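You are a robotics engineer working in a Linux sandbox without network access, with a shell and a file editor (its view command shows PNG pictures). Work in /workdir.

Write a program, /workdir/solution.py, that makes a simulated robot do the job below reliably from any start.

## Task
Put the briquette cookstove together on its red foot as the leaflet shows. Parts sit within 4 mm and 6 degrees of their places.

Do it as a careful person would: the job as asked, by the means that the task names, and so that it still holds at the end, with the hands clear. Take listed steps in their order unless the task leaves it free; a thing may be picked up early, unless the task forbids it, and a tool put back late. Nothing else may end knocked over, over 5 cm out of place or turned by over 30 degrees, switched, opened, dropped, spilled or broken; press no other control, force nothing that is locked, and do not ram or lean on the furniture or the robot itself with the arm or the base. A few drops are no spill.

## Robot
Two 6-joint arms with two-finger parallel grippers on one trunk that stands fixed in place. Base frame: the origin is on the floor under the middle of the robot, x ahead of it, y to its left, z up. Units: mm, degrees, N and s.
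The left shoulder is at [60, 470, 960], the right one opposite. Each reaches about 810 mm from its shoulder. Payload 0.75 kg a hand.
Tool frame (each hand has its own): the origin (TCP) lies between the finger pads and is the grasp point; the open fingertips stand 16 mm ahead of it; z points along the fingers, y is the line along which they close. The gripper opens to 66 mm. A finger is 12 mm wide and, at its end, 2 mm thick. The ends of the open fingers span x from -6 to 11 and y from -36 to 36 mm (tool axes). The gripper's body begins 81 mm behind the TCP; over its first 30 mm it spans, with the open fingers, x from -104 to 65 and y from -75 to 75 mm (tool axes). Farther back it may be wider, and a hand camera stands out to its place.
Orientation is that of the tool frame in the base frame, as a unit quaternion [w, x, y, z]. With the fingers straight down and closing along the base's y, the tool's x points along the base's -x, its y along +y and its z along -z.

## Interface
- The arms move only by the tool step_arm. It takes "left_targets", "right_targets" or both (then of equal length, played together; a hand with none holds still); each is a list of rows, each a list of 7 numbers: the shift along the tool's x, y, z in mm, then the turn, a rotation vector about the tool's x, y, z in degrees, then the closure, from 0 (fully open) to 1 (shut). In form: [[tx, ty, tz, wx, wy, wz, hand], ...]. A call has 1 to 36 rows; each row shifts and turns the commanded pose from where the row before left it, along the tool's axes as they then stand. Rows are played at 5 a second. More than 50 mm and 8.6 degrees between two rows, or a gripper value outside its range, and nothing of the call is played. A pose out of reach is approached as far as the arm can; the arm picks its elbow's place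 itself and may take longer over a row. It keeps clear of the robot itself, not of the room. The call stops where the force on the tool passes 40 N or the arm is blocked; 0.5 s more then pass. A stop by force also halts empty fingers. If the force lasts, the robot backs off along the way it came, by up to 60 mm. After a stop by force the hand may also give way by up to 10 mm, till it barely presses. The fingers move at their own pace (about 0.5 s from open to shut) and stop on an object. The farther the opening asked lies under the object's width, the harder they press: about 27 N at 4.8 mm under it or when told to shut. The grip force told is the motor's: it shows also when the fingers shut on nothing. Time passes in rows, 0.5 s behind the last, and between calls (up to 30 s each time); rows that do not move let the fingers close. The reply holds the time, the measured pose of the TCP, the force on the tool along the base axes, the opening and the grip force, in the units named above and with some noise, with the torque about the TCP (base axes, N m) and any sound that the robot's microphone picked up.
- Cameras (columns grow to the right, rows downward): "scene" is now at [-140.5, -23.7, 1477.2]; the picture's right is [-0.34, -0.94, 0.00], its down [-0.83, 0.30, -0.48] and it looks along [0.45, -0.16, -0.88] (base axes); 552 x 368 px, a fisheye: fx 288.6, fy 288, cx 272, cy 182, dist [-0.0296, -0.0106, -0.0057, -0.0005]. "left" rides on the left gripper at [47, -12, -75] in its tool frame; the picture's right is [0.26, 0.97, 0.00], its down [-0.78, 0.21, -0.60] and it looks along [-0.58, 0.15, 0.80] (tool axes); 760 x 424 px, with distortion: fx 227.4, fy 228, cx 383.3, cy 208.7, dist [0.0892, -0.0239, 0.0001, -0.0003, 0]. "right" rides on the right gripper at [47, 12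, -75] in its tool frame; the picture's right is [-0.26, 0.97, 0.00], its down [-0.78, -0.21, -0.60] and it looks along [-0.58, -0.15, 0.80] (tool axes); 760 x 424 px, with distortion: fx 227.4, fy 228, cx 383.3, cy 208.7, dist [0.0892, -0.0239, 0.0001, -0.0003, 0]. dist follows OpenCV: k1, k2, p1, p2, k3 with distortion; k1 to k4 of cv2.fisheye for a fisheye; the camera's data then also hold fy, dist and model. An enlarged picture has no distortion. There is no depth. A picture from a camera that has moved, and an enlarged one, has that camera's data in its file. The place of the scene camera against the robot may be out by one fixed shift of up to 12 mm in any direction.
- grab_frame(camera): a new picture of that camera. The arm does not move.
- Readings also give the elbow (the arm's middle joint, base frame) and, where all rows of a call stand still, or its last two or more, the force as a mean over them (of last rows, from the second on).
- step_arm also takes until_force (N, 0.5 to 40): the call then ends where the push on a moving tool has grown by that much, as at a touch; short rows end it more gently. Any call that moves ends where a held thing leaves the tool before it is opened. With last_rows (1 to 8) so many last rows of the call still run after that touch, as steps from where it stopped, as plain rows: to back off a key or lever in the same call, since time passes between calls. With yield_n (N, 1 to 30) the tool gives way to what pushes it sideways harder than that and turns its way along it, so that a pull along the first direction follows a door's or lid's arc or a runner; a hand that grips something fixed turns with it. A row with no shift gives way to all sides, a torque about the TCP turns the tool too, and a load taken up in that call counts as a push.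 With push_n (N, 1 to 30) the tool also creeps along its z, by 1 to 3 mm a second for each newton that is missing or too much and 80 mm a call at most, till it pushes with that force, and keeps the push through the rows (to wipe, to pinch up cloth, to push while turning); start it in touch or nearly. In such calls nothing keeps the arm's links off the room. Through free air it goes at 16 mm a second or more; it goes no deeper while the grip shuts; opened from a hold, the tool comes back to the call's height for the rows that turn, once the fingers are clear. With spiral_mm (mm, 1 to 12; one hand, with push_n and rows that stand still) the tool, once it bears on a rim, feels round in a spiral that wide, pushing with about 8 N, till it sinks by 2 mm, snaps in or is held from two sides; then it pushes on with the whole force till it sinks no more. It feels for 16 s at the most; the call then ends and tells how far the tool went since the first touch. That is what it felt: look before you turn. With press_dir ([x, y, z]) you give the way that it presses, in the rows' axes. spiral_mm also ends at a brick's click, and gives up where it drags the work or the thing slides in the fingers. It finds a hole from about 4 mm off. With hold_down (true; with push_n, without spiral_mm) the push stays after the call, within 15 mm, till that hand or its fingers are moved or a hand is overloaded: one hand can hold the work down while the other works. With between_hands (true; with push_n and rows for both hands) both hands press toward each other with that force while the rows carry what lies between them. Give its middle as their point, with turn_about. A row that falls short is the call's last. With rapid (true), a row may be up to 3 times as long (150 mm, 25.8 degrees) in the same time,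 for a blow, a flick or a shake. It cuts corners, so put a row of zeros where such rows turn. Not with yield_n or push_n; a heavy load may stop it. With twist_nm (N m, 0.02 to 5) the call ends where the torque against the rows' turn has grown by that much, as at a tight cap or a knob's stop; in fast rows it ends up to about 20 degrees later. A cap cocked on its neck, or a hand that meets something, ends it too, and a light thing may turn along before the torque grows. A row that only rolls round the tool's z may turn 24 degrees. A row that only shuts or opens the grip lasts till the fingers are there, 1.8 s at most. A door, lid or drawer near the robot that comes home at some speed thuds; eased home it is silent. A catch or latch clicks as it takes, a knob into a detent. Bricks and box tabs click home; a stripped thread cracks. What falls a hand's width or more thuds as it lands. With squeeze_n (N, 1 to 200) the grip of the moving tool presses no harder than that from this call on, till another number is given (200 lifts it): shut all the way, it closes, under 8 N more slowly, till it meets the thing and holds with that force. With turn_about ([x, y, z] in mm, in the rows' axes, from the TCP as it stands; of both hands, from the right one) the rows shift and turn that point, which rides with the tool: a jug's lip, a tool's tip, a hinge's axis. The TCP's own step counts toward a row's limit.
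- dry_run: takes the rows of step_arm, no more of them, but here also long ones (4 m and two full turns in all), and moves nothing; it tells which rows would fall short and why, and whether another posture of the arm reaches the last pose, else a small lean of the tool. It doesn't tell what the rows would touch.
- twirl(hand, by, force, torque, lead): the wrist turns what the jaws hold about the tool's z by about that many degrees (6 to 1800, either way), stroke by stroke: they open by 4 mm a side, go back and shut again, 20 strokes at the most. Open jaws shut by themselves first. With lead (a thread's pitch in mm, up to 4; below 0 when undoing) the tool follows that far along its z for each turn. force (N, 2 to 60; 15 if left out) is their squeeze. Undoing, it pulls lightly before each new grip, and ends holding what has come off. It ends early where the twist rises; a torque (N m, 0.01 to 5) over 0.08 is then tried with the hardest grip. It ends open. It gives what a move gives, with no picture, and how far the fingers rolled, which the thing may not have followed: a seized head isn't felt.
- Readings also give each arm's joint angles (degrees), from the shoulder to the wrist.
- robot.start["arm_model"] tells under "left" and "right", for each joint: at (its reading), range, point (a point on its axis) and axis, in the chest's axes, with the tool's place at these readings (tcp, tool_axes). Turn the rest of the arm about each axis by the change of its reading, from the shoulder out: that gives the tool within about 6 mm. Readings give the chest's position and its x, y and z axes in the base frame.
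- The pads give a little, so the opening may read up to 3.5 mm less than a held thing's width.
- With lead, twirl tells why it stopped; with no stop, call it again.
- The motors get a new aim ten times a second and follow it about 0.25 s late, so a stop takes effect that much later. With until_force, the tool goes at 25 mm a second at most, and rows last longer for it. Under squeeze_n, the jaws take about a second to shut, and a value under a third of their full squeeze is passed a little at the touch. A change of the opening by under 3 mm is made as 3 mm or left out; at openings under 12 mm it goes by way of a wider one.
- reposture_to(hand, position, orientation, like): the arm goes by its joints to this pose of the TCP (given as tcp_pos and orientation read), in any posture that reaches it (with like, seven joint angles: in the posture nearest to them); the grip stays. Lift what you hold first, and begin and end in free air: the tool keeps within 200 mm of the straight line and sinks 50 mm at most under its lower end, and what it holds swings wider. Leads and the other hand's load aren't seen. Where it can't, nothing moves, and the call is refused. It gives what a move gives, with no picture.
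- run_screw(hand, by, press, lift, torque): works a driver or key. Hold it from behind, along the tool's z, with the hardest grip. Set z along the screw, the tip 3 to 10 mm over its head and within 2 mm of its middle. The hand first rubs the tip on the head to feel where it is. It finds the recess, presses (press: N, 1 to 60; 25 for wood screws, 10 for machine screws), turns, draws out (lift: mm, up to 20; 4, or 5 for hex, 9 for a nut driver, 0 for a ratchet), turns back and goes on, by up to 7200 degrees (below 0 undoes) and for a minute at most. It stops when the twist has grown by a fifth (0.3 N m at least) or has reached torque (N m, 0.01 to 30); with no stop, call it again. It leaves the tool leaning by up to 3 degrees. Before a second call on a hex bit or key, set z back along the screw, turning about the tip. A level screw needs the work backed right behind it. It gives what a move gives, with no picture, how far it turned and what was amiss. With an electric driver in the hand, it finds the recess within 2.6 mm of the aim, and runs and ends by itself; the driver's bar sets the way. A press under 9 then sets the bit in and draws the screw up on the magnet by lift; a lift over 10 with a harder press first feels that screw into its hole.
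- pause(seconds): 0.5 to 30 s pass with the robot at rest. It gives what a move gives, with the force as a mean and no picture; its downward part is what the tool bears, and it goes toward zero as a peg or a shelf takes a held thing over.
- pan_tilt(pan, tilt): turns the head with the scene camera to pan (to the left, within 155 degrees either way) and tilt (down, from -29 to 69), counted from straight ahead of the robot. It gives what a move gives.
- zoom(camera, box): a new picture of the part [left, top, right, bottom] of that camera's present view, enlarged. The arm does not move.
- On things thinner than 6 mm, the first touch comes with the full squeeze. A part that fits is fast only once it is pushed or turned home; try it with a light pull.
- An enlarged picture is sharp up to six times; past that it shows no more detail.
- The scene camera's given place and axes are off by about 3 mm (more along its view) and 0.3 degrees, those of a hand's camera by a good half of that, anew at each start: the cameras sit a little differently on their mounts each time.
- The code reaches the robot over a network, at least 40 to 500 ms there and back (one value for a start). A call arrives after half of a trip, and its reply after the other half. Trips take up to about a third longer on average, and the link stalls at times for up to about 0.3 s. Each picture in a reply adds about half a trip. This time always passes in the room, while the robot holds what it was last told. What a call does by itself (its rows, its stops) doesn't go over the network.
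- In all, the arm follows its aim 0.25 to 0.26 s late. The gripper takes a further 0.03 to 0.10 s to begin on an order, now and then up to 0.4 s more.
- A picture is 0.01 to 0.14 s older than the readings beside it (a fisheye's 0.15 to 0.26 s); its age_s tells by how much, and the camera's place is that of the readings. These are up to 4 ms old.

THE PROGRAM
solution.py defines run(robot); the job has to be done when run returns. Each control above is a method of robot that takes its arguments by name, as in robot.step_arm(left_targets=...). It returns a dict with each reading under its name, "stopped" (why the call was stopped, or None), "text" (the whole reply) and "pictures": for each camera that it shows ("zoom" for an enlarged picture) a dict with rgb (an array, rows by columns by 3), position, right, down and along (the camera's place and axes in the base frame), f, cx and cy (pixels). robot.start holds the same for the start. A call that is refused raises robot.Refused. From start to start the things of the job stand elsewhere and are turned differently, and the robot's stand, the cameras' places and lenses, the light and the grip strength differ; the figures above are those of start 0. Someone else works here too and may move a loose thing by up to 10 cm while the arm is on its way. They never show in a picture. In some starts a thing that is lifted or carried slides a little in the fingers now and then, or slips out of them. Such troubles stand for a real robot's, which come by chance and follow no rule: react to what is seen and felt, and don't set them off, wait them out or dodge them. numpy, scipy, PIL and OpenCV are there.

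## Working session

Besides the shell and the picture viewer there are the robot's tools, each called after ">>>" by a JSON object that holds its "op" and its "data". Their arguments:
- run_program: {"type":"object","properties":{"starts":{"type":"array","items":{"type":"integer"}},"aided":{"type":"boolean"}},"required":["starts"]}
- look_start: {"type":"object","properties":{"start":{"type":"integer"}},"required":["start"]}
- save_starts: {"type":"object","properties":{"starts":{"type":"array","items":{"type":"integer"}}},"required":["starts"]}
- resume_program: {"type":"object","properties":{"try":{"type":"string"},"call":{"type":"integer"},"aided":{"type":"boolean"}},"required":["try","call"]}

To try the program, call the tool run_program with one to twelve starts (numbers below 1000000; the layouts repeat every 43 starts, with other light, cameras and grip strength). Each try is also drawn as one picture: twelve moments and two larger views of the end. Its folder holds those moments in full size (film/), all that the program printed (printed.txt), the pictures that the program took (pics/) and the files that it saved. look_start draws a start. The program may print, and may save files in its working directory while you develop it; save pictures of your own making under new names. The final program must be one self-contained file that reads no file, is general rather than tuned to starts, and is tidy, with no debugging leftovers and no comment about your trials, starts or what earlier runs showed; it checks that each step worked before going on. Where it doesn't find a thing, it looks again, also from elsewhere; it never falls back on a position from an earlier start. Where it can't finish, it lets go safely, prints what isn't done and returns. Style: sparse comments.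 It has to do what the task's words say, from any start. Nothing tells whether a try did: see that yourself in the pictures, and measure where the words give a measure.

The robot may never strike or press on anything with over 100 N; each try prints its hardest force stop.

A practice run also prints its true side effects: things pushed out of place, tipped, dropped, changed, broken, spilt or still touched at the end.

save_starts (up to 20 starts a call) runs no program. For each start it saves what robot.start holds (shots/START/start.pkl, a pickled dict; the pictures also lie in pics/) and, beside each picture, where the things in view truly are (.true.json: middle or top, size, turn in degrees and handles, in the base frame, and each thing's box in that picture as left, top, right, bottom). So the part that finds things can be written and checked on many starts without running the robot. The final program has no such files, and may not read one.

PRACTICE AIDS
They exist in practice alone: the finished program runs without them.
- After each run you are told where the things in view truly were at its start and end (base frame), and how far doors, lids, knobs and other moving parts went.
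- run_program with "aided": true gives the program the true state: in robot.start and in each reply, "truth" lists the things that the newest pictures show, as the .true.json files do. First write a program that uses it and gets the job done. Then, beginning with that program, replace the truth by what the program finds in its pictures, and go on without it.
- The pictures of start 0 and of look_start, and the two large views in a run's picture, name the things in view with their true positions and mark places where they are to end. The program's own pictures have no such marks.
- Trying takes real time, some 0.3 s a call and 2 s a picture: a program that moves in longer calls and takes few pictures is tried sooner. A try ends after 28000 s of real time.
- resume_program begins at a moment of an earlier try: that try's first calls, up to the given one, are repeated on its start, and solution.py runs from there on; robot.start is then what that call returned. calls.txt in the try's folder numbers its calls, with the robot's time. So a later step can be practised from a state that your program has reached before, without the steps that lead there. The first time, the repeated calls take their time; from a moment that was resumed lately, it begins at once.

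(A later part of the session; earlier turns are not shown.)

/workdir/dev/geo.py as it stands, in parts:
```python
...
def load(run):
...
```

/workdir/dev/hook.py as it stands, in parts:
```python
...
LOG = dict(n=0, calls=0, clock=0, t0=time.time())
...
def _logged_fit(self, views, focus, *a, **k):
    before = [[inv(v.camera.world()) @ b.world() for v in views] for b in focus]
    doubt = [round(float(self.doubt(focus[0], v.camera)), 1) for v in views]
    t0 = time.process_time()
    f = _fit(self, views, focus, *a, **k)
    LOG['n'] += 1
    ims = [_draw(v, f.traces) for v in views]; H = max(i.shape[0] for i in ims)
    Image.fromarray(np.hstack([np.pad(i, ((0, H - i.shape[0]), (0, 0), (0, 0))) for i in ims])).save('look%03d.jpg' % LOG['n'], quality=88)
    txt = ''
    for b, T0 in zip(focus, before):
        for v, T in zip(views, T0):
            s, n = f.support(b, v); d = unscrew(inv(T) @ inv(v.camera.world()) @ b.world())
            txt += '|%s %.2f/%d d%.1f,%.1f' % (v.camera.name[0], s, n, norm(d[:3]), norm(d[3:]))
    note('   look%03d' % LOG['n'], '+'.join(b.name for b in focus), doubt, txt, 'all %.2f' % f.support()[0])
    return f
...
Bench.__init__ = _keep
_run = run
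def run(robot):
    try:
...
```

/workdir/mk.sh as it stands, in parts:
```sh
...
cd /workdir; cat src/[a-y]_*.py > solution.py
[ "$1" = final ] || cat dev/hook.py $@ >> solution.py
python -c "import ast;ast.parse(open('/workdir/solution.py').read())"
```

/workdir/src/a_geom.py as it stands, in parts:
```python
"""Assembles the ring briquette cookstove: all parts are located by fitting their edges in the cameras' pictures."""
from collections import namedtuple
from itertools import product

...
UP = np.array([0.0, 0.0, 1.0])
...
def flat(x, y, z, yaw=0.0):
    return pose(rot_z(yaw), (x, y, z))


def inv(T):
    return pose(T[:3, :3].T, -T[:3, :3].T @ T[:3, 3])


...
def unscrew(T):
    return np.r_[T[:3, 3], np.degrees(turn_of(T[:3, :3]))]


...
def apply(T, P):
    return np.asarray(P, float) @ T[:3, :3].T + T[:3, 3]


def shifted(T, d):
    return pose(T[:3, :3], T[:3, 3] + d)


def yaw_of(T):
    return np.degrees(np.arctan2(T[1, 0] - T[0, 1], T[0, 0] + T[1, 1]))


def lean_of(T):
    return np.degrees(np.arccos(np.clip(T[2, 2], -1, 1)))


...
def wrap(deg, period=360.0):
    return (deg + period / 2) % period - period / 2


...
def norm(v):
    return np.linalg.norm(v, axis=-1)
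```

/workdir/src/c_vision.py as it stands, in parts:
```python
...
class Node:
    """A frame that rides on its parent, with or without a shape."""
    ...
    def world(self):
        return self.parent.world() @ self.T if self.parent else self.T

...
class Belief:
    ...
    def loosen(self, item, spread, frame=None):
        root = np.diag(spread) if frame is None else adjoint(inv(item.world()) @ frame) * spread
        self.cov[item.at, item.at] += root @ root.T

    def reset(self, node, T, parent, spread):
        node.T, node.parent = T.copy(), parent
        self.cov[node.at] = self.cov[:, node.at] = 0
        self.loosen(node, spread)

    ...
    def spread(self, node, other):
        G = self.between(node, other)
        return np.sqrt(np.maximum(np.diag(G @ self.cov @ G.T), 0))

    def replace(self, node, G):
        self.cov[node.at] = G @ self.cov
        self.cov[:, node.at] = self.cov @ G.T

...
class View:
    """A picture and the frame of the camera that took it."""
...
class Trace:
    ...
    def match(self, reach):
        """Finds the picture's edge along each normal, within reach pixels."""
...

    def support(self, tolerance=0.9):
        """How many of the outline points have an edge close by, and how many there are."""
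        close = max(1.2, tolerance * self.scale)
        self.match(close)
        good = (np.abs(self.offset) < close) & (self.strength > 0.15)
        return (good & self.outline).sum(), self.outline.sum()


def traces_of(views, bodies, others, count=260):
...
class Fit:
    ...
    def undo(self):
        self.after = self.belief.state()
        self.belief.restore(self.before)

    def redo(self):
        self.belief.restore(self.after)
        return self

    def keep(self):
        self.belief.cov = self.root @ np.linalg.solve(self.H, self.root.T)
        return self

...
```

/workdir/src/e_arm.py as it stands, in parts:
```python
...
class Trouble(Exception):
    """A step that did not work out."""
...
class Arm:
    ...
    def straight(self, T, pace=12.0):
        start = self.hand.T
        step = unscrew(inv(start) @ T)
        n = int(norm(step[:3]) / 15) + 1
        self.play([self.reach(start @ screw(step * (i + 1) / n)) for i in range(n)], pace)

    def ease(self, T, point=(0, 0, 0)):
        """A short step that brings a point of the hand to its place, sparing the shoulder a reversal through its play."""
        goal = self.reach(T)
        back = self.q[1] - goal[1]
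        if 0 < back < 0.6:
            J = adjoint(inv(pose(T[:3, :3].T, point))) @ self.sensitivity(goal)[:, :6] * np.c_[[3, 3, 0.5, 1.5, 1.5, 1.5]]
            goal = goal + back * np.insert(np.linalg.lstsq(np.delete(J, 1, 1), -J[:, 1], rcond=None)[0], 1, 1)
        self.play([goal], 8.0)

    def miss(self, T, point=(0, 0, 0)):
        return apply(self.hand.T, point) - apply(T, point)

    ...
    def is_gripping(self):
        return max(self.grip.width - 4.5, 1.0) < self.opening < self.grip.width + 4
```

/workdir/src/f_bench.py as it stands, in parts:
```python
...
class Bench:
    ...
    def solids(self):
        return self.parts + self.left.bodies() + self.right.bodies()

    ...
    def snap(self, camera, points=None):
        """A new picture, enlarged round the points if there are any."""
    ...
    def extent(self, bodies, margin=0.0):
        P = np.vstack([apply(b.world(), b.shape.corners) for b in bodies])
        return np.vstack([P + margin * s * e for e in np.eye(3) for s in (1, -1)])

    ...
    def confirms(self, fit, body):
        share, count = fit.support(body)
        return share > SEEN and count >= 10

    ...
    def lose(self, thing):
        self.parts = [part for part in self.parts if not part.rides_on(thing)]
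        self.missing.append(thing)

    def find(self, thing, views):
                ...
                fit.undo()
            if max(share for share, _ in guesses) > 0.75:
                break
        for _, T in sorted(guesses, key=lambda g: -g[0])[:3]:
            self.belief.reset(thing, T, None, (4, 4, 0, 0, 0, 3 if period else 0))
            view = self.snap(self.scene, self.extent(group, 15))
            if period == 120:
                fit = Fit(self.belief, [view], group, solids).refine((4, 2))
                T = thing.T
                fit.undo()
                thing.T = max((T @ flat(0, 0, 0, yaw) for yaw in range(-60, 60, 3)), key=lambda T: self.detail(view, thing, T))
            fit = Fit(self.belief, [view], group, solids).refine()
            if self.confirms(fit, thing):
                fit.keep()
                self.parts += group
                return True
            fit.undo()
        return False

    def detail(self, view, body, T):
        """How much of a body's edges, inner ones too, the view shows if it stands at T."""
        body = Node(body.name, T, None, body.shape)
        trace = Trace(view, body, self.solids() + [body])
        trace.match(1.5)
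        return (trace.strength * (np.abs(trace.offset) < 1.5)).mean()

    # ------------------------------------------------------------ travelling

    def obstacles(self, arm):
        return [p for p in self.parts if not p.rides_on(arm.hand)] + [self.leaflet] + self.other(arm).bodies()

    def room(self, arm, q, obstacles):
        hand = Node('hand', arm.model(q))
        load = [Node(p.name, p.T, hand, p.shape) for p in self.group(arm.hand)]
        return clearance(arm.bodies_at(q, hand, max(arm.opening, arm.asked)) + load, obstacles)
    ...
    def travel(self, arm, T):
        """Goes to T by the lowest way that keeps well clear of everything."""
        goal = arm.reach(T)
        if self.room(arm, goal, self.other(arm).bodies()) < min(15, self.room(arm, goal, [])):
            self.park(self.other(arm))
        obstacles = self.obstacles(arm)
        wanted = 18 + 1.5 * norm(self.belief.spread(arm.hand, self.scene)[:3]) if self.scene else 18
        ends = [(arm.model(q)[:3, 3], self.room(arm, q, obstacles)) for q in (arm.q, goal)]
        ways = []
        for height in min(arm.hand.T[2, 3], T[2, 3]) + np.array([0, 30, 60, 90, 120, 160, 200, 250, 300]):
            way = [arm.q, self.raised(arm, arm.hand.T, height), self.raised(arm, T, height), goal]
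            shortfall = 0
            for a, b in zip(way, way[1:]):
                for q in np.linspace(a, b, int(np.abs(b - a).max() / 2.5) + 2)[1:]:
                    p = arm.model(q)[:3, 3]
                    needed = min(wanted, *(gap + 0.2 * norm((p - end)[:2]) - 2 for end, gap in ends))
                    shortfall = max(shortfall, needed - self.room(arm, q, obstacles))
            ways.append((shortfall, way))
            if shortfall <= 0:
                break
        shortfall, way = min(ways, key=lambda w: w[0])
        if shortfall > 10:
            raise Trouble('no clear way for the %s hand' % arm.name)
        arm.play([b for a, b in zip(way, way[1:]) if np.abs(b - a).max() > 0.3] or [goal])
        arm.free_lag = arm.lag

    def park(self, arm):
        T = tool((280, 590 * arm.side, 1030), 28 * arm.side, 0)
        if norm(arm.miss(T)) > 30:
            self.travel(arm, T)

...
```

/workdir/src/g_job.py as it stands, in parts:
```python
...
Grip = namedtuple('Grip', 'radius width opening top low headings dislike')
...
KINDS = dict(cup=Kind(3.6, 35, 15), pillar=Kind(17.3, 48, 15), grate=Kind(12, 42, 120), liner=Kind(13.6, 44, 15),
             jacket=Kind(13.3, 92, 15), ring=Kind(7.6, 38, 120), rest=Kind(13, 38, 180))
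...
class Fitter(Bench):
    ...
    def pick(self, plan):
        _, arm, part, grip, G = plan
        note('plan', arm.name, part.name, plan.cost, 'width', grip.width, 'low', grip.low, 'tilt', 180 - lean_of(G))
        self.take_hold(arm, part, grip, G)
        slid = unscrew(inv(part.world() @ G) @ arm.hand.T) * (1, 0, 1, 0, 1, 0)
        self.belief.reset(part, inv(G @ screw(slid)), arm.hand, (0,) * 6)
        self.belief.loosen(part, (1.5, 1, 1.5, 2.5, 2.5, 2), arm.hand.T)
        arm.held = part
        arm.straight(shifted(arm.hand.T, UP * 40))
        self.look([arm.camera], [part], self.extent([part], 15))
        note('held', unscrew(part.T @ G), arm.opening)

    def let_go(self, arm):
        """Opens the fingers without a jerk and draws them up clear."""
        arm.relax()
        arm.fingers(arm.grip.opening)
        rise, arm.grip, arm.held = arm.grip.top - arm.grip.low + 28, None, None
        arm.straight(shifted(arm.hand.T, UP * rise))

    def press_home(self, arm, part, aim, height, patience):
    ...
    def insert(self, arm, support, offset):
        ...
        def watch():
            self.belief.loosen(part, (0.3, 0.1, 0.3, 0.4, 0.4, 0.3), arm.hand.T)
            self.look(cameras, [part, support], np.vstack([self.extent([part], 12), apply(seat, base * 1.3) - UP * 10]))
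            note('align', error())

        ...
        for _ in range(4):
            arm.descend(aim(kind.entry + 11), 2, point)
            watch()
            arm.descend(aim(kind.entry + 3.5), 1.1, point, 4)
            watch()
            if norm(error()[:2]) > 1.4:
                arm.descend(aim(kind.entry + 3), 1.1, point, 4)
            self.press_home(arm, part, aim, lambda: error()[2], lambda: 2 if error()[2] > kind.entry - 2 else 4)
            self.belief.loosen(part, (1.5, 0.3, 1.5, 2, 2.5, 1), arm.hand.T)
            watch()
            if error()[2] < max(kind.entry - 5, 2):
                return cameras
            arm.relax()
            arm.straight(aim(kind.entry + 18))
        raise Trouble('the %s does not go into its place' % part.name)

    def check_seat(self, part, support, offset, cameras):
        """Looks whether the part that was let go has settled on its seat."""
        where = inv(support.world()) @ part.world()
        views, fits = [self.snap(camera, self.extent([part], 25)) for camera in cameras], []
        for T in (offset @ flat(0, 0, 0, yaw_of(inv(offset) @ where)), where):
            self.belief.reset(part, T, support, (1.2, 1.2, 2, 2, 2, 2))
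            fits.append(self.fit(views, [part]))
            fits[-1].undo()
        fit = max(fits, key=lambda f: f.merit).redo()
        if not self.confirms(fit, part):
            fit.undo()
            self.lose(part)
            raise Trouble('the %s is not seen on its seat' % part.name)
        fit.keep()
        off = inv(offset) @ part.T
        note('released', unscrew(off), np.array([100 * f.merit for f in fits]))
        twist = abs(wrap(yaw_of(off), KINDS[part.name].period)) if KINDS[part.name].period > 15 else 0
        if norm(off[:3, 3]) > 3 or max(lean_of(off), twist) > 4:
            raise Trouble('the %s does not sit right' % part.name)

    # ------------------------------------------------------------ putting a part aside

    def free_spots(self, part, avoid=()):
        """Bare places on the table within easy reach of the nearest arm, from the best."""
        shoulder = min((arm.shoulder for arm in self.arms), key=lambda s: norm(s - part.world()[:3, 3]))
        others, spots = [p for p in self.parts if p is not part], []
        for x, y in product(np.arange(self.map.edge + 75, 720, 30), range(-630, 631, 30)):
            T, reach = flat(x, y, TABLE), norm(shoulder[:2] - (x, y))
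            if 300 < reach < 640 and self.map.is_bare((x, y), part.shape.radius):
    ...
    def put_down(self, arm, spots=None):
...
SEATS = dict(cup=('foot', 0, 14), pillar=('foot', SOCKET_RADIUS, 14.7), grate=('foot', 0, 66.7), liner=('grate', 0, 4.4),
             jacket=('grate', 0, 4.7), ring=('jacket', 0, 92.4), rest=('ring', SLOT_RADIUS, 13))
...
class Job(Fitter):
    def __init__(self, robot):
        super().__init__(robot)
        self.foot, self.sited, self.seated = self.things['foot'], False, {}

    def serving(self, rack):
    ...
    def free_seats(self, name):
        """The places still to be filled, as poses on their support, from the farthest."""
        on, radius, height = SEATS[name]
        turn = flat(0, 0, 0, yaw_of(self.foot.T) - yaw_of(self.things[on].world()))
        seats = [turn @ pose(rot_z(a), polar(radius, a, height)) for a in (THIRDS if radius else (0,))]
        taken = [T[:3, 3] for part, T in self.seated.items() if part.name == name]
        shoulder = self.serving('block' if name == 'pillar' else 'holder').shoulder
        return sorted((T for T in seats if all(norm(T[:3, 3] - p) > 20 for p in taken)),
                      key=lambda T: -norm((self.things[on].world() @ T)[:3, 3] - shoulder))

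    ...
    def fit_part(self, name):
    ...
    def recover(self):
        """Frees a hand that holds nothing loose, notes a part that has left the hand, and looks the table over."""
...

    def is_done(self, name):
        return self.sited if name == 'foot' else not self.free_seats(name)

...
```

```bash
cd /workdir && python - <<'EOF'
import re
def sub(path, old, new, n=1):
    s = open(path).read()
    assert s.count(old) >= 1, (path, old)
    assert n != 1 or s.count(old) == 1, (path, old, s.count(old))
    open(path, 'w').write(s.replace(old, new))

sub('src/e_arm.py', '''    def ease(self, T, point=(0, 0, 0)):''', '''    def lift(self, height):
        """Goes straight up, and on till the sag under a load is made good."""
        goal = shifted(self.hand.T, UP * height)
        for _ in range(3):
            self.straight(goal)
            if self.miss(goal)[2] > -7:
                break
        self.free_lag = self.lag

    def ease(self, T, point=(0, 0, 0)):''')

sub('src/f_bench.py', '''        wanted = 18 + 1.5 * norm(self.belief.spread(arm.hand, self.scene)[:3]) if self.scene else 18
''', '''        wanted = (30 if arm.held else 18) + (1.5 * norm(self.belief.spread(arm.hand, self.scene)[:3]) if self.scene else 0)
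''')
sub('src/f_bench.py', '''> 0.3] or [goal])
''', '''> 0.3] or [goal], 16 if arm.held else 30)
''')
sub('src/f_bench.py', '''                T = thing.T
                fit.undo()
                thing.T = max((T @ flat(0, 0, 0, yaw) for yaw in range(-60, 60, 3)), key=lambda T: self.detail(view, thing, T))
''', '''                T = self.best_twist([view], thing, solids, range(-60, 60, 3))
                fit.undo()
                thing.T = T
''')
s = open('src/f_bench.py').read()
i, j = s.index('    def detail(self, view, body, T):'), s.index('    # ------------------------------------------------------------ travelling')
s = s[:i] + '''    def best_twist(self, views, body, solids, yaws):
        """The body's pose, turned about its axis to where the views show the most of its edges, inner ones too."""
        T, scores = body.T, []
        for yaw in yaws:
            body.T = T @ flat(0, 0, 0, yaw)
            scores.append(np.concatenate([[0], *(t.detail() for t in traces_of(views, [body], solids))]).mean())
        body.T = T
        return T @ flat(0, 0, 0, yaws[np.argmax(scores)])

''' + s[j:]
open('src/f_bench.py', 'w').write(s)
sub('src/c_vision.py', '''    def support(self, tolerance=0.9):''', '''    def detail(self):
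        """For each point, how clear an edge lies right on it."""
        close = max(1.5, 0.6 * self.scale)
        self.match(close)
        return self.strength * (np.abs(self.offset) < close)

    def support(self, tolerance=0.9):''')

sub('src/g_job.py', '''        arm.straight(shifted(arm.hand.T, UP * 40))
''', '''        arm.lift(42)
''')
sub('src/g_job.py', '''        arm.straight(shifted(arm.hand.T, UP * rise))
''', '''        arm.lift(rise)
''')
s = open('src/g_job.py').read()
i, j = s.index('    def check_seat('), s.index('    # ------------------------------------------------------------ putting a part aside')
s = s[:i] + '''    def check_seat(self, part, support, offset, cameras):
        """Looks whether the part has settled on its seat."""
        period, where = KINDS[part.name].period, inv(support.world()) @ part.world()
        views = [self.snap(camera, self.extent([part], 25)) for camera in cameras]

        def attempt(T):
            self.belief.reset(part, T, support, (1.2, 1.2, 2, 2, 2, 3))
            fit = self.fit(views, [part])
            fit.undo()
            return fit

        fit = max(attempt(offset @ flat(0, 0, 0, yaw_of(inv(offset) @ where))), attempt(where), key=lambda f: f.merit).redo()
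        if period == 120:
            T = self.best_twist(views, part, self.solids(), np.arange(-15, 16, 1.5))
            fit.undo()
            fit = attempt(T).redo()
        if not self.confirms(fit, part):
            fit.undo()
            self.lose(part)
            raise Trouble('the %s is not seen on its seat' % part.name)
        fit.keep()
        off = inv(offset) @ part.T
        note('released', part.name, unscrew(off), fit.merit)
        if norm(off[:3, 3]) > 3 or max(lean_of(off), 1.2 * abs(wrap(yaw_of(off), period)) if period > 15 else 0) > 4:
            raise Trouble('the %s does not sit right' % part.name)

''' + s[j:]
i = s.index('    def is_done(self, name):')
s = s[:i] + '''    def inspect(self):
        """Looks the finished stove over from both sides: later steps may have shifted the ring or a rest."""
        ring = self.things['ring']
        target = apply(ring.world(), ring.shape.points[ring.shape.points[:, 2] > 20])
        cameras = [self.watch(self.left, target, [], self.right.shoulder)]
        cameras.append(self.watch(self.right, target, [], cameras[0].world()[:3, 3]))
        for part in [ring, *self.stock['rest']]:
            offset = self.seated.pop(part)
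            self.check_seat(part, part.parent, offset, cameras)
            self.seated[part] = offset
        self.inspected = True

    def steps_left(self):
        steps = ['foot'] * (not self.sited) + [name for name in SEATS if self.free_seats(name)]
        return steps + ['check'] * bool(steps or not self.inspected)

    def work(self):
        """Takes the steps in their order, recovering from what goes wrong, till one has failed too often."""
        tries, trouble = Counter(), None
        while self.steps_left():
            step = self.steps_left()[0]
            tries[step] += 1
            if tries[step] > 12:
                raise trouble or Trouble('no grip on the %s serves' % step)
            try:
                if trouble or self.missing:
                    self.recover()
                trouble, step = None, self.steps_left()[0]
                for arm in self.arms:
                    if arm.held and arm.held.name != step:
                        self.put_down(arm)
                {'foot': self.set_foot, 'check': self.inspect}.get(step, lambda: self.fit_part(step))()
            except (Trouble, self.robot.Refused) as error:
                note('TROUBLE', error)
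                trouble = error

    def withdraw(self):
        """Leaves both hands empty and clear of everything."""
        for arm in self.arms:
            for _ in range(3):
                with suppress(Trouble, self.robot.Refused):
                    if arm.held and arm.is_gripping():
                        self.put_down(arm)
                    if arm.grip:
                        self.let_go(arm)
                    self.park(arm)


def run(robot):
    job = Job(robot)
    try:
        job.work()
    except (Trouble, robot.Refused) as error:
        print('Stopped, as %s. Not done: %s.' % (error, ', '.join(job.steps_left())))
    job.withdraw()
'''
open('src/g_job.py', 'w').write(s)
sub('src/g_job.py', '''        turn = flat(0, 0, 0, yaw_of(self.foot.T) - yaw_of(self.things[on].world()))
''', '''        turn = flat(0, 0, 0, yaw_of(self.foot.T) - yaw_of(self.things[on].world()) if name == 'ring' else 0)
''')
sub('src/g_job.py', '''        self.foot, self.sited, self.seated = self.things['foot'], False, {}
''', '''        self.foot, self.seated = self.things['foot'], {}
        self.sited = self.inspected = False
''')
sub('src/g_job.py', '''            self.belief.loosen(part, (1.5, 0.3, 1.5, 2, 2.5, 1), arm.hand.T)
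''', '''            self.belief.loosen(part, (1.5, 0.3, 1.5, 2, 2.5, 1.5), arm.hand.T)
            self.belief.loosen(support, (0.3, 0.3, 0, 0, 0, 0.7))
''')
sub('src/a_geom.py', '''from collections import namedtuple
''', '''from collections import Counter, namedtuple
from contextlib import suppress
''')

# snapshots for offline study and for resuming
sub('dev/hook.py', '''_run = run
''', '''import io, os, gzip
class _Pick(pickle.Pickler):
    def persistent_id(s, o):
        if isinstance(o, _Robot): return ('robot',)
        if isinstance(o, type) and globals().get(o.__name__) is o and o.__module__ == Node.__module__: return ('class', o.__name__)
        if isinstance(o, Grip): return ('grip', tuple(o))
View.__getstate__ = lambda s: dict(pic=s.pic, camera=s.camera)
View.__setstate__ = lambda s, d: s.__init__(d['pic'], d['camera'])
def snapshot(tag, **objects):
    try:
        with gzip.open('snap%04d_%s.pkl' % (LOG['calls'], tag), 'wb', 1) as f: _Pick(f).dump(dict(job=LOG['job'], **objects))
    except Exception as e: note('no snapshot', repr(e))
def restore(path, robot=None):
    class U(pickle.Unpickler):
        def persistent_load(s, p): return robot if p[0] == 'robot' else globals()[p[1]] if p[0] == 'class' else Grip(*p[1])
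    return U(gzip.open(path)).load()
_note = note
def note(*a):
    _note(*a)
    if a[0] == 'TROUBLE': snapshot('trouble', views=LOG.get('views'))
    if a[0] == 'released': snapshot('released', views=LOG.get('views'))
_run = run
''')
sub('dev/hook.py', '''    LOG['n'] += 1
''', '''    LOG['n'] += 1; LOG['views'] = views
''')
EOF
./mk.sh && python - <<'EOF'
import runpy, pickle, os
os.chdir('/tmp')
g = runpy.run_path('/workdir/solution.py')
class R:
    Refused = KeyError
    start = pickle.load(open('/workdir/shots/0/start.pkl','rb'))
job = g['Job'](g['_Robot'](R()))
print(job.steps_left())
g['snapshot']('t'); print(os.path.getsize('snap0000_t.pkl'))
j = g['restore']('snap0000_t.pkl')['job']; print(j.steps_left(), type(j))
EOF
cat /tmp/log.txt 2>/dev/null | tail -3; df -h /workdir | tail -1; du -sh runs
```

```text
['foot', 'cup', 'pillar', 'grate', 'liner', 'jacket', 'ring', 'rest', 'check']
1671993
['foot', 'cup', 'pillar', 'grate', 'liner', 'jacket', 'ring', 'rest', 'check'] <class '<run_path>.Job'>
/dev/vda        252G  2.8G   79G   4% /
1.3G	runs
```

>>> {"op": "run_program", "data": {"starts": [0,2,3,5,6,7,9,11,13,14,15,16]}}

```text
start 0: the program ran to its end; ended at 945 s after 651 calls; force stops 0; side effects: none; picture: runs/016_start0/film.png
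truly, at the start (base frame, mm): stove foot middle [559.0, 2.0, 756.0], turned -93.0 degrees; ash cup middle [411.0, -43.0, 751.0], turned -24.0 degrees; pillar middle [402.0, 397.0, 778.0], turned -97.0 degrees; pillar middle [395.0, 349.0, 778.0], turned -97.0 degrees; pillar middle [389.0, 301.0, 778.0], turned -97.0 degrees; grate middle [614.0, 197.0, 749.0], turned 70.0 degrees; clay liner middle [622.0, 340.0, 776.0], turned -174.0 degrees; stove jacket middle [521.0, -171.0, 790.0], turned -87.0 degrees; top ring middle [581.0, -454.0, 755.0], turned -176.0 degrees; pot rest middle [375.0, -201.0, 770.0], turned -90.0 degrees; pot rest middle [375.0, -249.0, 770.0], turned -90.0 degrees; pot rest middle [374.0, -297.0, 770.0], turned -90.0 degrees; pillar block middle [395.0, 349.0, 753.0], turned -97.0 degrees; slotted holder middle [375.0, -249.0, 751.0], turned -90.0 degrees
truly, at the end (base frame, mm): stove foot middle [407.0, -10.0, 756.0], turned -113.0 degrees; grate middle [406.0, 0.0, 815.0], turned 7.0 degrees; stove jacket middle [408.0, -9.0, 861.0], turned -34.0 degrees; top ring middle [409.0, -9.0, 918.0], turned -114.0 degrees; pot rest middle [405.0, 30.0, 936.0], turned 6.0 degrees; pot rest middle [445.0, -26.0, 936.0], turned -114.0 degrees; pot rest middle [377.0, -33.0, 936.0], turned -54.0 degrees; pillar block middle [395.0, 347.0, 753.0], turned -97.0 degrees

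start 2: the program ran to its end; ended at 2 s after 18 calls; force stops 0; side effects: none; picture: runs/016_start2/film.png
truly, at the start (base frame, mm): stove foot middle [534.0, -18.0, 756.0], turned 93.0 degrees; ash cup middle [385.0, -19.0, 751.0], turned 2.0 degrees; pillar middle [372.0, 343.0, 778.0], turned -66.0 degrees; pillar middle [392.0, 299.0, 778.0], turned -66.0 degrees; pillar middle [412.0, 256.0, 778.0], turned -66.0 degrees; grate middle [559.0, 210.0, 749.0], turned -125.0 degrees; clay liner middle [411.0, 478.0, 776.0], turned -59.0 degrees; stove jacket middle [547.0, -185.0, 790.0], turned -100.0 degrees; top ring middle [658.0, -403.0, 755.0], turned 170.0 degrees; pot rest middle [382.0, -222.0, 770.0], turned -76.0 degrees; pot rest middle [393.0, -268.0, 770.0], turned -76.0 degrees; pot rest middle [405.0, -315.0, 770.0], turned -76.0 degrees; pillar block middle [392.0, 299.0, 753.0], turned -66.0 degrees; slotted holder middle [393.0, -268.0, 751.0], turned -76.0 degrees
truly, at the end (base frame, mm): stove foot middle [534.0, -18.0, 756.0], turned 93.0 degrees; ash cup middle [385.0, -19.0, 751.0], turned 2.0 degrees; pillar middle [372.0, 343.0, 778.0], turned -66.0 degrees; pillar middle [392.0, 299.0, 778.0], turned -66.0 degrees; pillar middle [412.0, 256.0, 778.0], turned -66.0 degrees; grate middle [559.0, 210.0, 749.0], turned -125.0 degrees; clay liner middle [411.0, 478.0, 776.0], turned -59.0 degrees; stove jacket middle [547.0, -185.0, 790.0], turned -100.0 degrees; top ring middle [658.0, -403.0, 755.0], turned 170.0 degrees; pot rest middle [382.0, -222.0, 770.0], turned -76.0 degrees; pot rest middle [393.0, -268.0, 770.0], turned -76.0 degrees; pot rest middle [405.0, -315.0, 770.0], turned -76.0 degrees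; pillar block middle [392.0, 299.0, 753.0], turned -66.0 degrees; slotted holder middle [393.0, -268.0, 751.0], turned -76.0 degrees
Stopped, as -0.0015151515151514694 is not a number from 0 to 1. Not done: foot, cup, pillar, grate, liner, jacket, ring, rest, check.

start 3: the program ran to its end; ended at 4 s after 18 calls; force stops 0; side effects: none; picture: runs/016_start3/film.png
truly, at the start (base frame, mm): stove foot middle [545.0, 59.0, 756.0], turned -102.0 degrees; ash cup middle [289.0, 39.0, 751.0], turned 130.0 degrees; pillar middle [364.0, 476.0, 778.0], turned -86.0 degrees; pillar middle [367.0, 428.0, 778.0], turned -86.0 degrees; pillar middle [370.0, 380.0, 778.0], turned -86.0 degrees; grate middle [503.0, 291.0, 749.0], turned 74.0 degrees; clay liner middle [506.0, 435.0, 776.0], turned -57.0 degrees; stove jacket middle [472.0, -160.0, 790.0], turned 71.0 degrees; top ring middle [493.0, -437.0, 755.0], turned 171.0 degrees; pot rest middle [353.0, -127.0, 770.0], turned -88.0 degrees; pot rest middle [354.0, -175.0, 770.0], turned -88.0 degrees; pot rest middle [356.0, -222.0, 770.0], turned -88.0 degrees; pillar block middle [367.0, 428.0, 753.0], turned -86.0 degrees; slotted holder middle [354.0, -175.0, 751.0], turned -88.0 degrees
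truly, at the end (base frame, mm): stove foot middle [545.0, 59.0, 756.0], turned -102.0 degrees; ash cup middle [289.0, 39.0, 751.0], turned 130.0 degrees; pillar middle [364.0, 476.0, 778.0], turned -86.0 degrees; pillar middle [367.0, 428.0, 778.0], turned -86.0 degrees; pillar middle [370.0, 380.0, 778.0], turned -86.0 degrees; grate middle [503.0, 291.0, 749.0], turned 74.0 degrees; clay liner middle [506.0, 435.0, 776.0], turned -57.0 degrees; stove jacket middle [472.0, -160.0, 790.0], turned 71.0 degrees; top ring middle [493.0, -437.0, 755.0], turned 171.0 degrees; pot rest middle [353.0, -127.0, 770.0], turned -88.0 degrees; pot rest middle [354.0, -175.0, 770.0], turned -88.0 degrees; pot rest middle [356.0, -222.0, 770.0], turned -88.0 degrees; pillar block middle [367.0, 428.0, 753.0], turned -86.0 degrees; slotted holder middle [354.0, -175.0, 751.0], turned -88.0 degrees
Stopped, as -0.0015151515151514694 is not a number from 0 to 1. Not done: foot, cup, pillar, grate, liner, jacket, ring, rest, check.

start 5: the program ran to its end; ended at 918 s after 667 calls; force stops 0; side effects: none; picture: runs/016_start5/film.png
truly, at the start (base frame, mm): stove foot middle [586.0, -78.0, 756.0], turned -161.0 degrees; ash cup middle [428.0, 93.0, 751.0], turned 93.0 degrees; pillar middle [473.0, 267.0, 778.0], turned -122.0 degrees; pillar middle [448.0, 226.0, 778.0], turned -122.0 degrees; pillar middle [422.0, 185.0, 778.0], turned -122.0 degrees; grate middle [620.0, 169.0, 749.0], turned 108.0 degrees; clay liner middle [621.0, 348.0, 776.0], turned -85.0 degrees; stove jacket middle [413.0, -57.0, 790.0], turned 3.0 degrees; top ring middle [653.0, -398.0, 755.0], turned 76.0 degrees; pot rest middle [466.0, -247.0, 770.0], turned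 -119.0 degrees; pot rest middle [443.0, -289.0, 770.0], turned -119.0 degrees; pot rest middle [419.0, -331.0, 770.0], turned -119.0 degrees; pillar block middle [448.0, 226.0, 753.0], turned -122.0 degrees; slotted holder middle [443.0, -289.0, 751.0], turned -119.0 degrees
truly, at the end (base frame, mm): stove foot middle [449.0, -15.0, 756.0], turned 178.0 degrees; ash cup middle [449.0, -15.0, 765.0], turned 150.0 degrees; pillar middle [502.0, 13.0, 786.0], turned -93.0 degrees; pillar middle [398.0, 16.0, 786.0], turned -123.0 degrees; grate middle [441.0, -11.0, 815.0], turned 58.0 degrees; clay liner middle [449.0, -16.0, 847.0], turned -104.0 degrees; stove jacket middle [448.0, -16.0, 861.0], turned -43.0 degrees; top ring middle [448.0, -17.0, 918.0], turned 178.0 degrees; pot rest middle [483.0, 1.0, 936.0], turned -63.0 degrees; pot rest middle [414.0, 4.0, 936.0], turned -122.0 degrees; pot rest middle [446.0, -57.0, 936.0], turned -2.0 degrees; slotted holder middle [442.0, -290.0, 751.0], turned -120.0 degrees

start 6: the program ran to its end; ended at 987 s after 656 calls; force stops 0; side effects: none; picture: runs/016_start6/film.png
truly, at the start (base frame, mm): stove foot middle [523.0, -128.0, 756.0], turned -157.0 degrees; ash cup middle [350.0, -8.0, 751.0], turned -96.0 degrees; pillar middle [387.0, 325.0, 778.0], turned -104.0 degrees; pillar middle [376.0, 278.0, 778.0], turned -104.0 degrees; pillar middle [364.0, 232.0, 778.0], turned -104.0 degrees; grate middle [565.0, 98.0, 749.0], turned -84.0 degrees; clay liner middle [508.0, 349.0, 776.0], turned -135.0 degrees; stove jacket middle [640.0, -373.0, 790.0], turned 22.0 degrees; top ring middle [384.0, -570.0, 755.0], turned 20.0 degrees; pot rest middle [368.0, -295.0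, 770.0], turned -108.0 degrees; pot rest middle [353.0, -340.0, 770.0], turned -108.0 degrees; pot rest middle [338.0, -386.0, 770.0], turned -108.0 degrees; pillar block middle [376.0, 278.0, 753.0], turned -104.0 degrees; slotted holder middle [353.0, -340.0, 751.0], turned -108.0 degrees
truly, at the end (base frame, mm): stove foot middle [425.0, -31.0, 756.0], turned 151.0 degrees; grate middle [435.0, -31.0, 815.0], turned -88.0 degrees; clay liner middle [426.0, -32.0, 847.0], turned -119.0 degrees; stove jacket middle [425.0, -31.0, 861.0], turned 41.0 degrees; top ring middle [424.0, -31.0, 918.0], turned 31.0 degrees; pot rest middle [464.0, -30.0, 936.0], turned -89.0 degrees; pot rest middle [404.0, -66.0, 936.0], turned -29.0 degrees; pot rest middle [403.0, 3.0, 936.0], turned -148.0 degrees; slotted holder middle [352.0, -341.0, 751.0], turned -109.0 degrees; pillar block middle [377.0, 278.0, 753.0], turned -103.0 degrees

start 7: the program ran to its end; ended at 1379 s after 1024 calls; force stops 0; side effects: none; picture: runs/016_start7/film.png
truly, at the start (base frame, mm): stove foot middle [378.0, -29.0, 756.0], turned -73.0 degrees; ash cup middle [536.0, -107.0, 751.0], turned 26.0 degrees; pillar middle [294.0, 235.0, 778.0], turned -69.0 degrees; pillar middle [311.0, 190.0, 778.0], turned -69.0 degrees; pillar middle [329.0, 145.0, 778.0], turned -69.0 degrees; grate middle [483.0, 194.0, 749.0], turned -1.0 degrees; clay liner middle [646.0, 247.0, 776.0], turned -139.0 degrees; stove jacket middle [467.0, -283.0, 790.0], turned 71.0 degrees; top ring middle [493.0, -464.0, 755.0], turned -98.0 degrees; pot rest middle [343.0, -314.0, 770.0], turned -100.0 degrees; pot rest middle [335.0, -362.0, 770.0], turned -100.0 degrees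; pot rest middle [327.0, -409.0, 770.0], turned -100.0 degrees; pillar block middle [311.0, 190.0, 753.0], turned -69.0 degrees; slotted holder middle [335.0, -362.0, 751.0], turned -100.0 degrees
truly, at the end (base frame, mm): stove foot middle [379.0, -29.0, 756.0], turned -72.0 degrees; ash cup middle [379.0, -28.0, 765.0], turned 71.0 degrees; pillar middle [334.0, 11.0, 786.0], turned -73.0 degrees; grate middle [372.0, -22.0, 815.0], turned 48.0 degrees; stove jacket middle [380.0, -29.0, 861.0], turned 132.0 degrees; top ring middle [380.0, -28.0, 918.0], turned -73.0 degrees; pot rest middle [419.0, -17.0, 936.0], turned -73.0 degrees; pot rest middle [351.0, -1.0, 936.0], turned -132.0 degrees; pot rest middle [372.0, -67.0, 936.0], turned -13.0 degrees; slotted holder middle [339.0, -361.0, 751.0], turned -101.0 degrees

start 9: the program ran to its end; ended at 225 s after 193 calls; force stops 0; side effects: cs pan is still touched; picture: runs/016_start9/film.png
truly, at the start (base frame, mm): stove foot middle [572.0, -97.0, 756.0], turned 169.0 degrees; ash cup middle [322.0, -265.0, 751.0], turned 15.0 degrees; pillar middle [319.0, 166.0, 778.0], turned -67.0 degrees; pillar middle [338.0, 122.0, 778.0], turned -67.0 degrees; pillar middle [357.0, 78.0, 778.0], turned -67.0 degrees; grate middle [524.0, 174.0, 749.0], turned 169.0 degrees; clay liner middle [516.0, 365.0, 776.0], turned 112.0 degrees; stove jacket middle [408.0, -147.0, 790.0], turned 6.0 degrees; top ring middle [438.0, -568.0, 755.0], turned -124.0 degrees; pot rest middle [447.0, -294.0, 770.0], turned -67.0 degrees; pot rest middle [466.0, -338.0, 770.0], turned -67.0 degrees; pot rest middle [485.0, -382.0, 770.0], turned -67.0 degrees; pillar block middle [338.0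, 122.0, 753.0], turned -67.0 degrees; slotted holder middle [466.0, -338.0, 751.0], turned -67.0 degrees; leaflet middle [811.0, -68.0, 873.0], turned -84.0 degrees
truly, at the end (base frame, mm): stove foot middle [410.0, -26.0, 756.0], turned -167.0 degrees; ash cup middle [270.0, -592.0, 1011.0], turned -43.0 degrees; pillar middle [338.0, 122.0, 778.0], turned -67.0 degrees; grate middle [524.0, 174.0, 749.0], turned 169.0 degrees; clay liner middle [516.0, 365.0, 776.0], turned 112.0 degrees; stove jacket middle [585.0, -479.0, 790.0], turned -42.0 degrees; top ring middle [438.0, -568.0, 755.0], turned -124.0 degrees; pot rest middle [447.0, -294.0, 770.0], turned -67.0 degrees; pot rest middle [466.0, -338.0, 770.0], turned -67.0 degrees; pot rest middle [485.0, -382.0, 770.0], turned -67.0 degrees; slotted holder middle [466.0, -338.0, 751.0], turned -67.0 degrees
Stopped, as there is no room to put the cup down. Not done: cup, pillar, grate, liner, jacket, ring, rest, check.

start 11: the program ran to its end; ended at 704 s after 536 calls; force stops 0; side effects: none; picture: runs/016_start11/film.png
truly, at the start (base frame, mm): stove foot middle [512.0, -74.0, 756.0], turned -90.0 degrees; ash cup middle [371.0, -82.0, 751.0], turned -126.0 degrees; pillar middle [356.0, 243.0, 778.0], turned -62.0 degrees; pillar middle [378.0, 201.0, 778.0], turned -62.0 degrees; pillar middle [400.0, 158.0, 778.0], turned -62.0 degrees; grate middle [552.0, 96.0, 749.0], turned 173.0 degrees; clay liner middle [589.0, 253.0, 776.0], turned -134.0 degrees; stove jacket middle [600.0, -300.0, 790.0], turned 180.0 degrees; top ring middle [447.0, -578.0, 755.0], turned -67.0 degrees; pot rest middle [488.0, -266.0, 770.0], turned -122.0 degrees; pot rest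 middle [462.0, -307.0, 770.0], turned -122.0 degrees; pot rest middle [436.0, -347.0, 770.0], turned -122.0 degrees; pillar block middle [378.0, 201.0, 753.0], turned -62.0 degrees; slotted holder middle [462.0, -307.0, 751.0], turned -122.0 degrees
truly, at the end (base frame, mm): stove foot middle [430.0, -23.0, 756.0], turned -90.0 degrees; ash cup middle [431.0, -23.0, 765.0], turned 178.0 degrees; pillar middle [400.0, -75.0, 786.0], turned -14.0 degrees; pillar middle [400.0, 28.0, 786.0], turned -76.0 degrees; pillar middle [490.0, -24.0, 786.0], turned -150.0 degrees; grate middle [425.0, -32.0, 815.0], turned 150.0 degrees; clay liner middle [430.0, -24.0, 847.0], turned -152.0 degrees; stove jacket middle [429.0, -23.0, 861.0], turned 180.0 degrees; top ring middle [429.0, -24.0, 918.0], turned -90.0 degrees; pot rest middle [469.0, -24.0, 936.0], turned -90.0 degrees; pot rest middle [409.0, 10.0, 936.0], turned -150.0 degrees; pot rest middle [408.0, -59.0, 936.0], turned -30.0 degrees; slotted holder middle [461.0, -307.0, 751.0], turned -122.0 degrees

start 13: the program ran to its end; ended at 3 s after 18 calls; force stops 0; side effects: none; picture: runs/016_start13/film.png
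truly, at the start (base frame, mm): stove foot middle [533.0, -20.0, 756.0], turned 84.0 degrees; ash cup middle [343.0, -61.0, 751.0], turned 16.0 degrees; pillar middle [352.0, 372.0, 778.0], turned -97.0 degrees; pillar middle [347.0, 324.0, 778.0], turned -97.0 degrees; pillar middle [341.0, 277.0, 778.0], turned -97.0 degrees; grate middle [530.0, 151.0, 749.0], turned -92.0 degrees; clay liner middle [494.0, 333.0, 776.0], turned -8.0 degrees; stove jacket middle [630.0, -215.0, 790.0], turned -179.0 degrees; top ring middle [678.0, -411.0, 755.0], turned 170.0 degrees; pot rest middle [314.0, -271.0, 770.0], turned -81.0 degrees; pot rest middle [321.0, -319.0, 770.0], turned -81.0 degrees; pot rest middle [329.0, -366.0, 770.0], turned -81.0 degrees; pillar block middle [347.0, 324.0, 753.0], turned -97.0 degrees; slotted holder middle [321.0, -319.0, 751.0], turned -81.0 degrees
truly, at the end (base frame, mm): stove foot middle [533.0, -20.0, 756.0], turned 84.0 degrees; ash cup middle [343.0, -61.0, 751.0], turned 16.0 degrees; pillar middle [352.0, 372.0, 778.0], turned -97.0 degrees; pillar middle [347.0, 324.0, 778.0], turned -97.0 degrees; pillar middle [341.0, 277.0, 778.0], turned -97.0 degrees; grate middle [530.0, 151.0, 749.0], turned -92.0 degrees; clay liner middle [494.0, 333.0, 776.0], turned -8.0 degrees; stove jacket middle [630.0, -215.0, 790.0], turned -179.0 degrees; top ring middle [678.0, -411.0, 755.0], turned 170.0 degrees; pot rest middle [314.0, -271.0, 770.0], turned -81.0 degrees; pot rest middle [321.0, -319.0, 770.0], turned -81.0 degrees; pot rest middle [329.0, -366.0, 770.0], turned -81.0 degrees; pillar block middle [347.0, 324.0, 753.0], turned -97.0 degrees; slotted holder middle [321.0, -319.0, 751.0], turned -81.0 degrees
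Stopped, as -0.0015151515151514694 is not a number from 0 to 1. Not done: foot, cup, pillar, grate, liner, jacket, ring, rest, check.

start 14: the program ran to its end; ended at 765 s after 595 calls; force stops 0; side effects: none; picture: runs/016_start14/film.png
truly, at the start (base frame, mm): stove foot middle [408.0, -105.0, 756.0], turned -91.0 degrees; ash cup middle [595.0, 243.0, 751.0], turned -53.0 degrees; pillar middle [364.0, 326.0, 778.0], turned -104.0 degrees; pillar middle [352.0, 279.0, 778.0], turned -104.0 degrees; pillar middle [341.0, 233.0, 778.0], turned -104.0 degrees; grate middle [565.0, 81.0, 749.0], turned 32.0 degrees; clay liner middle [464.0, 349.0, 776.0], turned 75.0 degrees; stove jacket middle [584.0, -221.0, 790.0], turned 88.0 degrees; top ring middle [430.0, -557.0, 755.0], turned 169.0 degrees; pot rest middle [447.0, -304.0, 770.0], turned -125.0 degrees; pot rest middle [420.0, -344.0, 770.0], turned -125.0 degrees; pot rest middle [392.0, -383.0, 770.0], turned -125.0 degrees; pillar block middle [352.0, 279.0, 753.0], turned -104.0 degrees; slotted holder middle [420.0, -344.0, 751.0], turned -125.0 degrees
truly, at the end (base frame, mm): stove foot middle [382.0, -44.0, 756.0], turned -95.0 degrees; ash cup middle [381.0, -44.0, 765.0], turned -91.0 degrees; grate middle [378.0, -35.0, 815.0], turned 25.0 degrees; stove jacket middle [383.0, -45.0, 861.0], turned 93.0 degrees; top ring middle [384.0, -45.0, 918.0], turned -95.0 degrees; pot rest middle [423.0, -49.0, 936.0], turned -95.0 degrees; pot rest middle [367.0, -9.0, 936.0], turned 25.0 degrees; pot rest middle [361.0, -78.0, 936.0], turned -35.0 degrees; slotted holder middle [420.0, -343.0, 751.0], turned -125.0 degrees; pillar block middle [351.0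, 281.0, 753.0], turned -105.0 degrees

start 15: the program ran to its end; ended at 785 s after 560 calls; force stops 0; side effects: none; picture: runs/016_start15/film.png
truly, at the start (base frame, mm): stove foot middle [529.0, 42.0, 756.0], turned 94.0 degrees; ash cup middle [406.0, 226.0, 751.0], turned 71.0 degrees; pillar middle [405.0, 472.0, 778.0], turned -99.0 degrees; pillar middle [398.0, 424.0, 778.0], turned -99.0 degrees; pillar middle [390.0, 377.0, 778.0], turned -99.0 degrees; grate middle [558.0, 282.0, 749.0], turned 119.0 degrees; clay liner middle [516.0, 437.0, 776.0], turned 157.0 degrees; stove jacket middle [580.0, -150.0, 790.0], turned -92.0 degrees; top ring middle [659.0, -332.0, 755.0], turned 78.0 degrees; pot rest middle [384.0, -106.0, 770.0], turned -77.0 degrees; pot rest middle [395.0, -153.0, 770.0], turned -77.0 degrees; pot rest middle [406.0, -199.0, 770.0], turned -77.0 degrees; pillar block middle [398.0, 424.0, 753.0], turned -99.0 degrees; slotted holder middle [395.0, -153.0, 751.0], turned -77.0 degrees
truly, at the end (base frame, mm): stove foot middle [404.0, 19.0, 756.0], turned 98.0 degrees; grate middle [394.0, 18.0, 815.0], turned 98.0 degrees; stove jacket middle [404.0, 19.0, 861.0], turned -99.0 degrees; top ring middle [405.0, 19.0, 918.0], turned 98.0 degrees; pot rest middle [420.0, 56.0, 936.0], turned -22.0 degrees; pot rest middle [429.0, -13.0, 936.0], turned -142.0 degrees; pot rest middle [365.0, 13.0, 936.0], turned -82.0 degrees; pillar block middle [399.0, 424.0, 753.0], turned -98.0 degrees

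start 16: the program ran to its end; ended at 713 s after 602 calls; force stops 0; side effects: none; picture: runs/016_start16/film.png
truly, at the start (base frame, mm): stove foot middle [552.0, 22.0, 756.0], turned 167.0 degrees; ash cup middle [435.0, 238.0, 751.0], turned -67.0 degrees; pillar middle [414.0, 422.0, 778.0], turned -80.0 degrees; pillar middle [422.0, 375.0, 778.0], turned -80.0 degrees; pillar middle [430.0, 327.0, 778.0], turned -80.0 degrees; grate middle [634.0, 237.0, 749.0], turned -86.0 degrees; clay liner middle [599.0, 392.0, 776.0], turned 35.0 degrees; stove jacket middle [636.0, -196.0, 790.0], turned 113.0 degrees; top ring middle [726.0, -405.0, 755.0], turned 1.0 degrees; pot rest middle [467.0, -192.0, 770.0], turned -91.0 degrees; pot rest middle [466.0, -240.0, 770.0], turned -91.0 degrees; pot rest middle [465.0, -288.0, 770.0], turned -91.0 degrees; pillar block middle [422.0, 375.0, 753.0], turned -80.0 degrees; slotted holder middle [466.0, -240.0, 751.0], turned -91.0 degrees
truly, at the end (base frame, mm): stove foot middle [449.0, -19.0, 756.0], turned -127.0 degrees; grate middle [456.0, -25.0, 815.0], turned -127.0 degrees; stove jacket middle [448.0, -20.0, 861.0], turned -165.0 degrees; top ring middle [447.0, -20.0, 918.0], turned -6.0 degrees; pot rest middle [452.0, 19.0, 936.0], turned -7.0 degrees; pot rest middle [480.0, -44.0, 936.0], turned -126.0 degrees; pot rest middle [411.0, -37.0, 936.0], turned -67.0 degrees; pillar block middle [423.0, 373.0, 753.0], turned -80.0 degrees
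```

```bash
cd /workdir; for s in 0 5 6 7 9 11 14 15 16; do echo "== $s"; grep -h "TROUBLE\|STOPPED\|TEXT\|snapshot" runs/016_start$s/log.txt | cut -c1-170; done; echo; sed -n '/plan .* cup/,$p' runs/016_start9/log.txt | cut -c1-200 | head -30
```

```text
== 0
 49   74 TROUBLE the foot is not seen where it should be
211  290 TROUBLE the ring has been moved
316  433 TROUBLE the ring has been moved
== 5
299  385 TROUBLE the ring has been moved
== 6
 21   12 TROUBLE the foot is not to be found
130  179 TROUBLE a place is out of the right arm's reach
== 7
 66   80 TROUBLE the ring has been moved
205  249 TROUBLE the ring has been moved
301  371 TROUBLE the ring has been moved
355  445 TROUBLE the ring has been moved
411  520 TROUBLE the ring has been moved
515  670 TROUBLE the holder has been moved
530  701 TROUBLE the holder has been moved
659  864 TROUBLE the rest does not go into its place
746  967 TROUBLE the rest does not go into its place
822 1069 TROUBLE the ring does not sit right
913 1220 TROUBLE the rest does not sit right
966 1293 TROUBLE the rest does not sit right
== 9
134  147 TROUBLE a place is out of the right arm's reach
143  166 TROUBLE there is no room to put the cup down
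148  172 TROUBLE there is no room to put the cup down
153  178 TROUBLE there is no room to put the cup down
158  184 TROUBLE there is no room to put the cup down
163  190 TROUBLE there is no room to put the cup down
168  196 TROUBLE there is no room to put the cup down
173  201 TROUBLE there is no room to put the cup down
178  207 TROUBLE there is no room to put the cup down
183  213 TROUBLE there is no room to put the cup down
188  219 TROUBLE there is no room to put the cup down
193  224 TROUBLE there is no room to put the cup down
== 11
 47   60 TROUBLE the foot is not seen where it should be
== 14
411  491 TROUBLE the ring has been moved
== 15
== 16
434  503 TROUBLE no clear way for the right hand

118  117 plan right cup 2.37 width 58 low 7 tilt 0.0
120  122    look028 cup [5.6] |r 0.94/281 d3.3,0.1 all 0.94
123  125    look029 cup [1.7] |r 0.98/300 d0.4,0.1 all 0.98
126  129 at grip [0.8 1.  0.6]
129  132    look030 cup [5.5] |r 0.95/247 d1.2,0.4 all 0.95
129  132 held [ 0.7  0.7  0.2  0.3 -0.   0.1] 54.9
134  147    look031 cup+foot [1.9, 35.7] |r 0.99/246 d0.2,0.6|l 0.94/77 d19.7,5.5|r 0.95/126 d0.5,0.4|l 0.60/231 d20.3,4.9 all 0.83
134  147    look032 cup+foot [12.0, 40.7] |r 0.66/211 d3.5,9.7|l 0.50/56 d17.2,14.4|r 0.95/115 d1.1,1.2|l 0.66/230 d21.0,4.7 all 0.77
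134  147 align [ 0.5 -4.4 34.7]
134  147 TROUBLE a place is out of the right arm's reach
143  166 TROUBLE there is no room to put the cup down
148  172 TROUBLE there is no room to put the cup down
153  178 TROUBLE there is no room to put the cup down
158  184 TROUBLE there is no room to put the cup down
163  190 TROUBLE there is no room to put the cup down
168  196 TROUBLE there is no room to put the cup down
173  201 TROUBLE there is no room to put the cup down
178  207 TROUBLE there is no room to put the cup down
183  213 TROUBLE there is no room to put the cup down
188  219 TROUBLE there is no room to put the cup down
193  224 TROUBLE there is no room to put the cup down
193  224 left [ 0.9  0.  -0.1 -2.9  1.9  2.6  9.4  1.2  0.1] [ 0.3 -0.  -0.3 -0.  -0.1 -0. ] [-1.  -0.2 -0.3  1.1  0.6 -1.1]
193  224 right [-0.8 -0.2 -0.2  1.9 -0.3  1.1  1.7  0.2  0.1] [-1.6  1.4  2.5  0.  -0.   0.1] [ 0.5 -0.3  0.1 -0.7 -0.   0.7]
193  224 foot [414.9 -26.  740.   -0.   -0.   43.1]
193  224 grate [533.1 184.6 740.   -0.   -0.   19.1]
193  224 ring [ 439.8 -570.2  740.     0.     0.    86. ]
193  224 block [342.7 122.9 740.   -0.    0.   22.6]
193  224 pillar [361.2  79.1 746.    0.4  -0.3  22.6]
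193  224 pillar [342.6 123.  746.   -0.   -0.   22.6]
193  224 pillar [324.3 167.1 746.   -0.5  -0.1  22.6]
```

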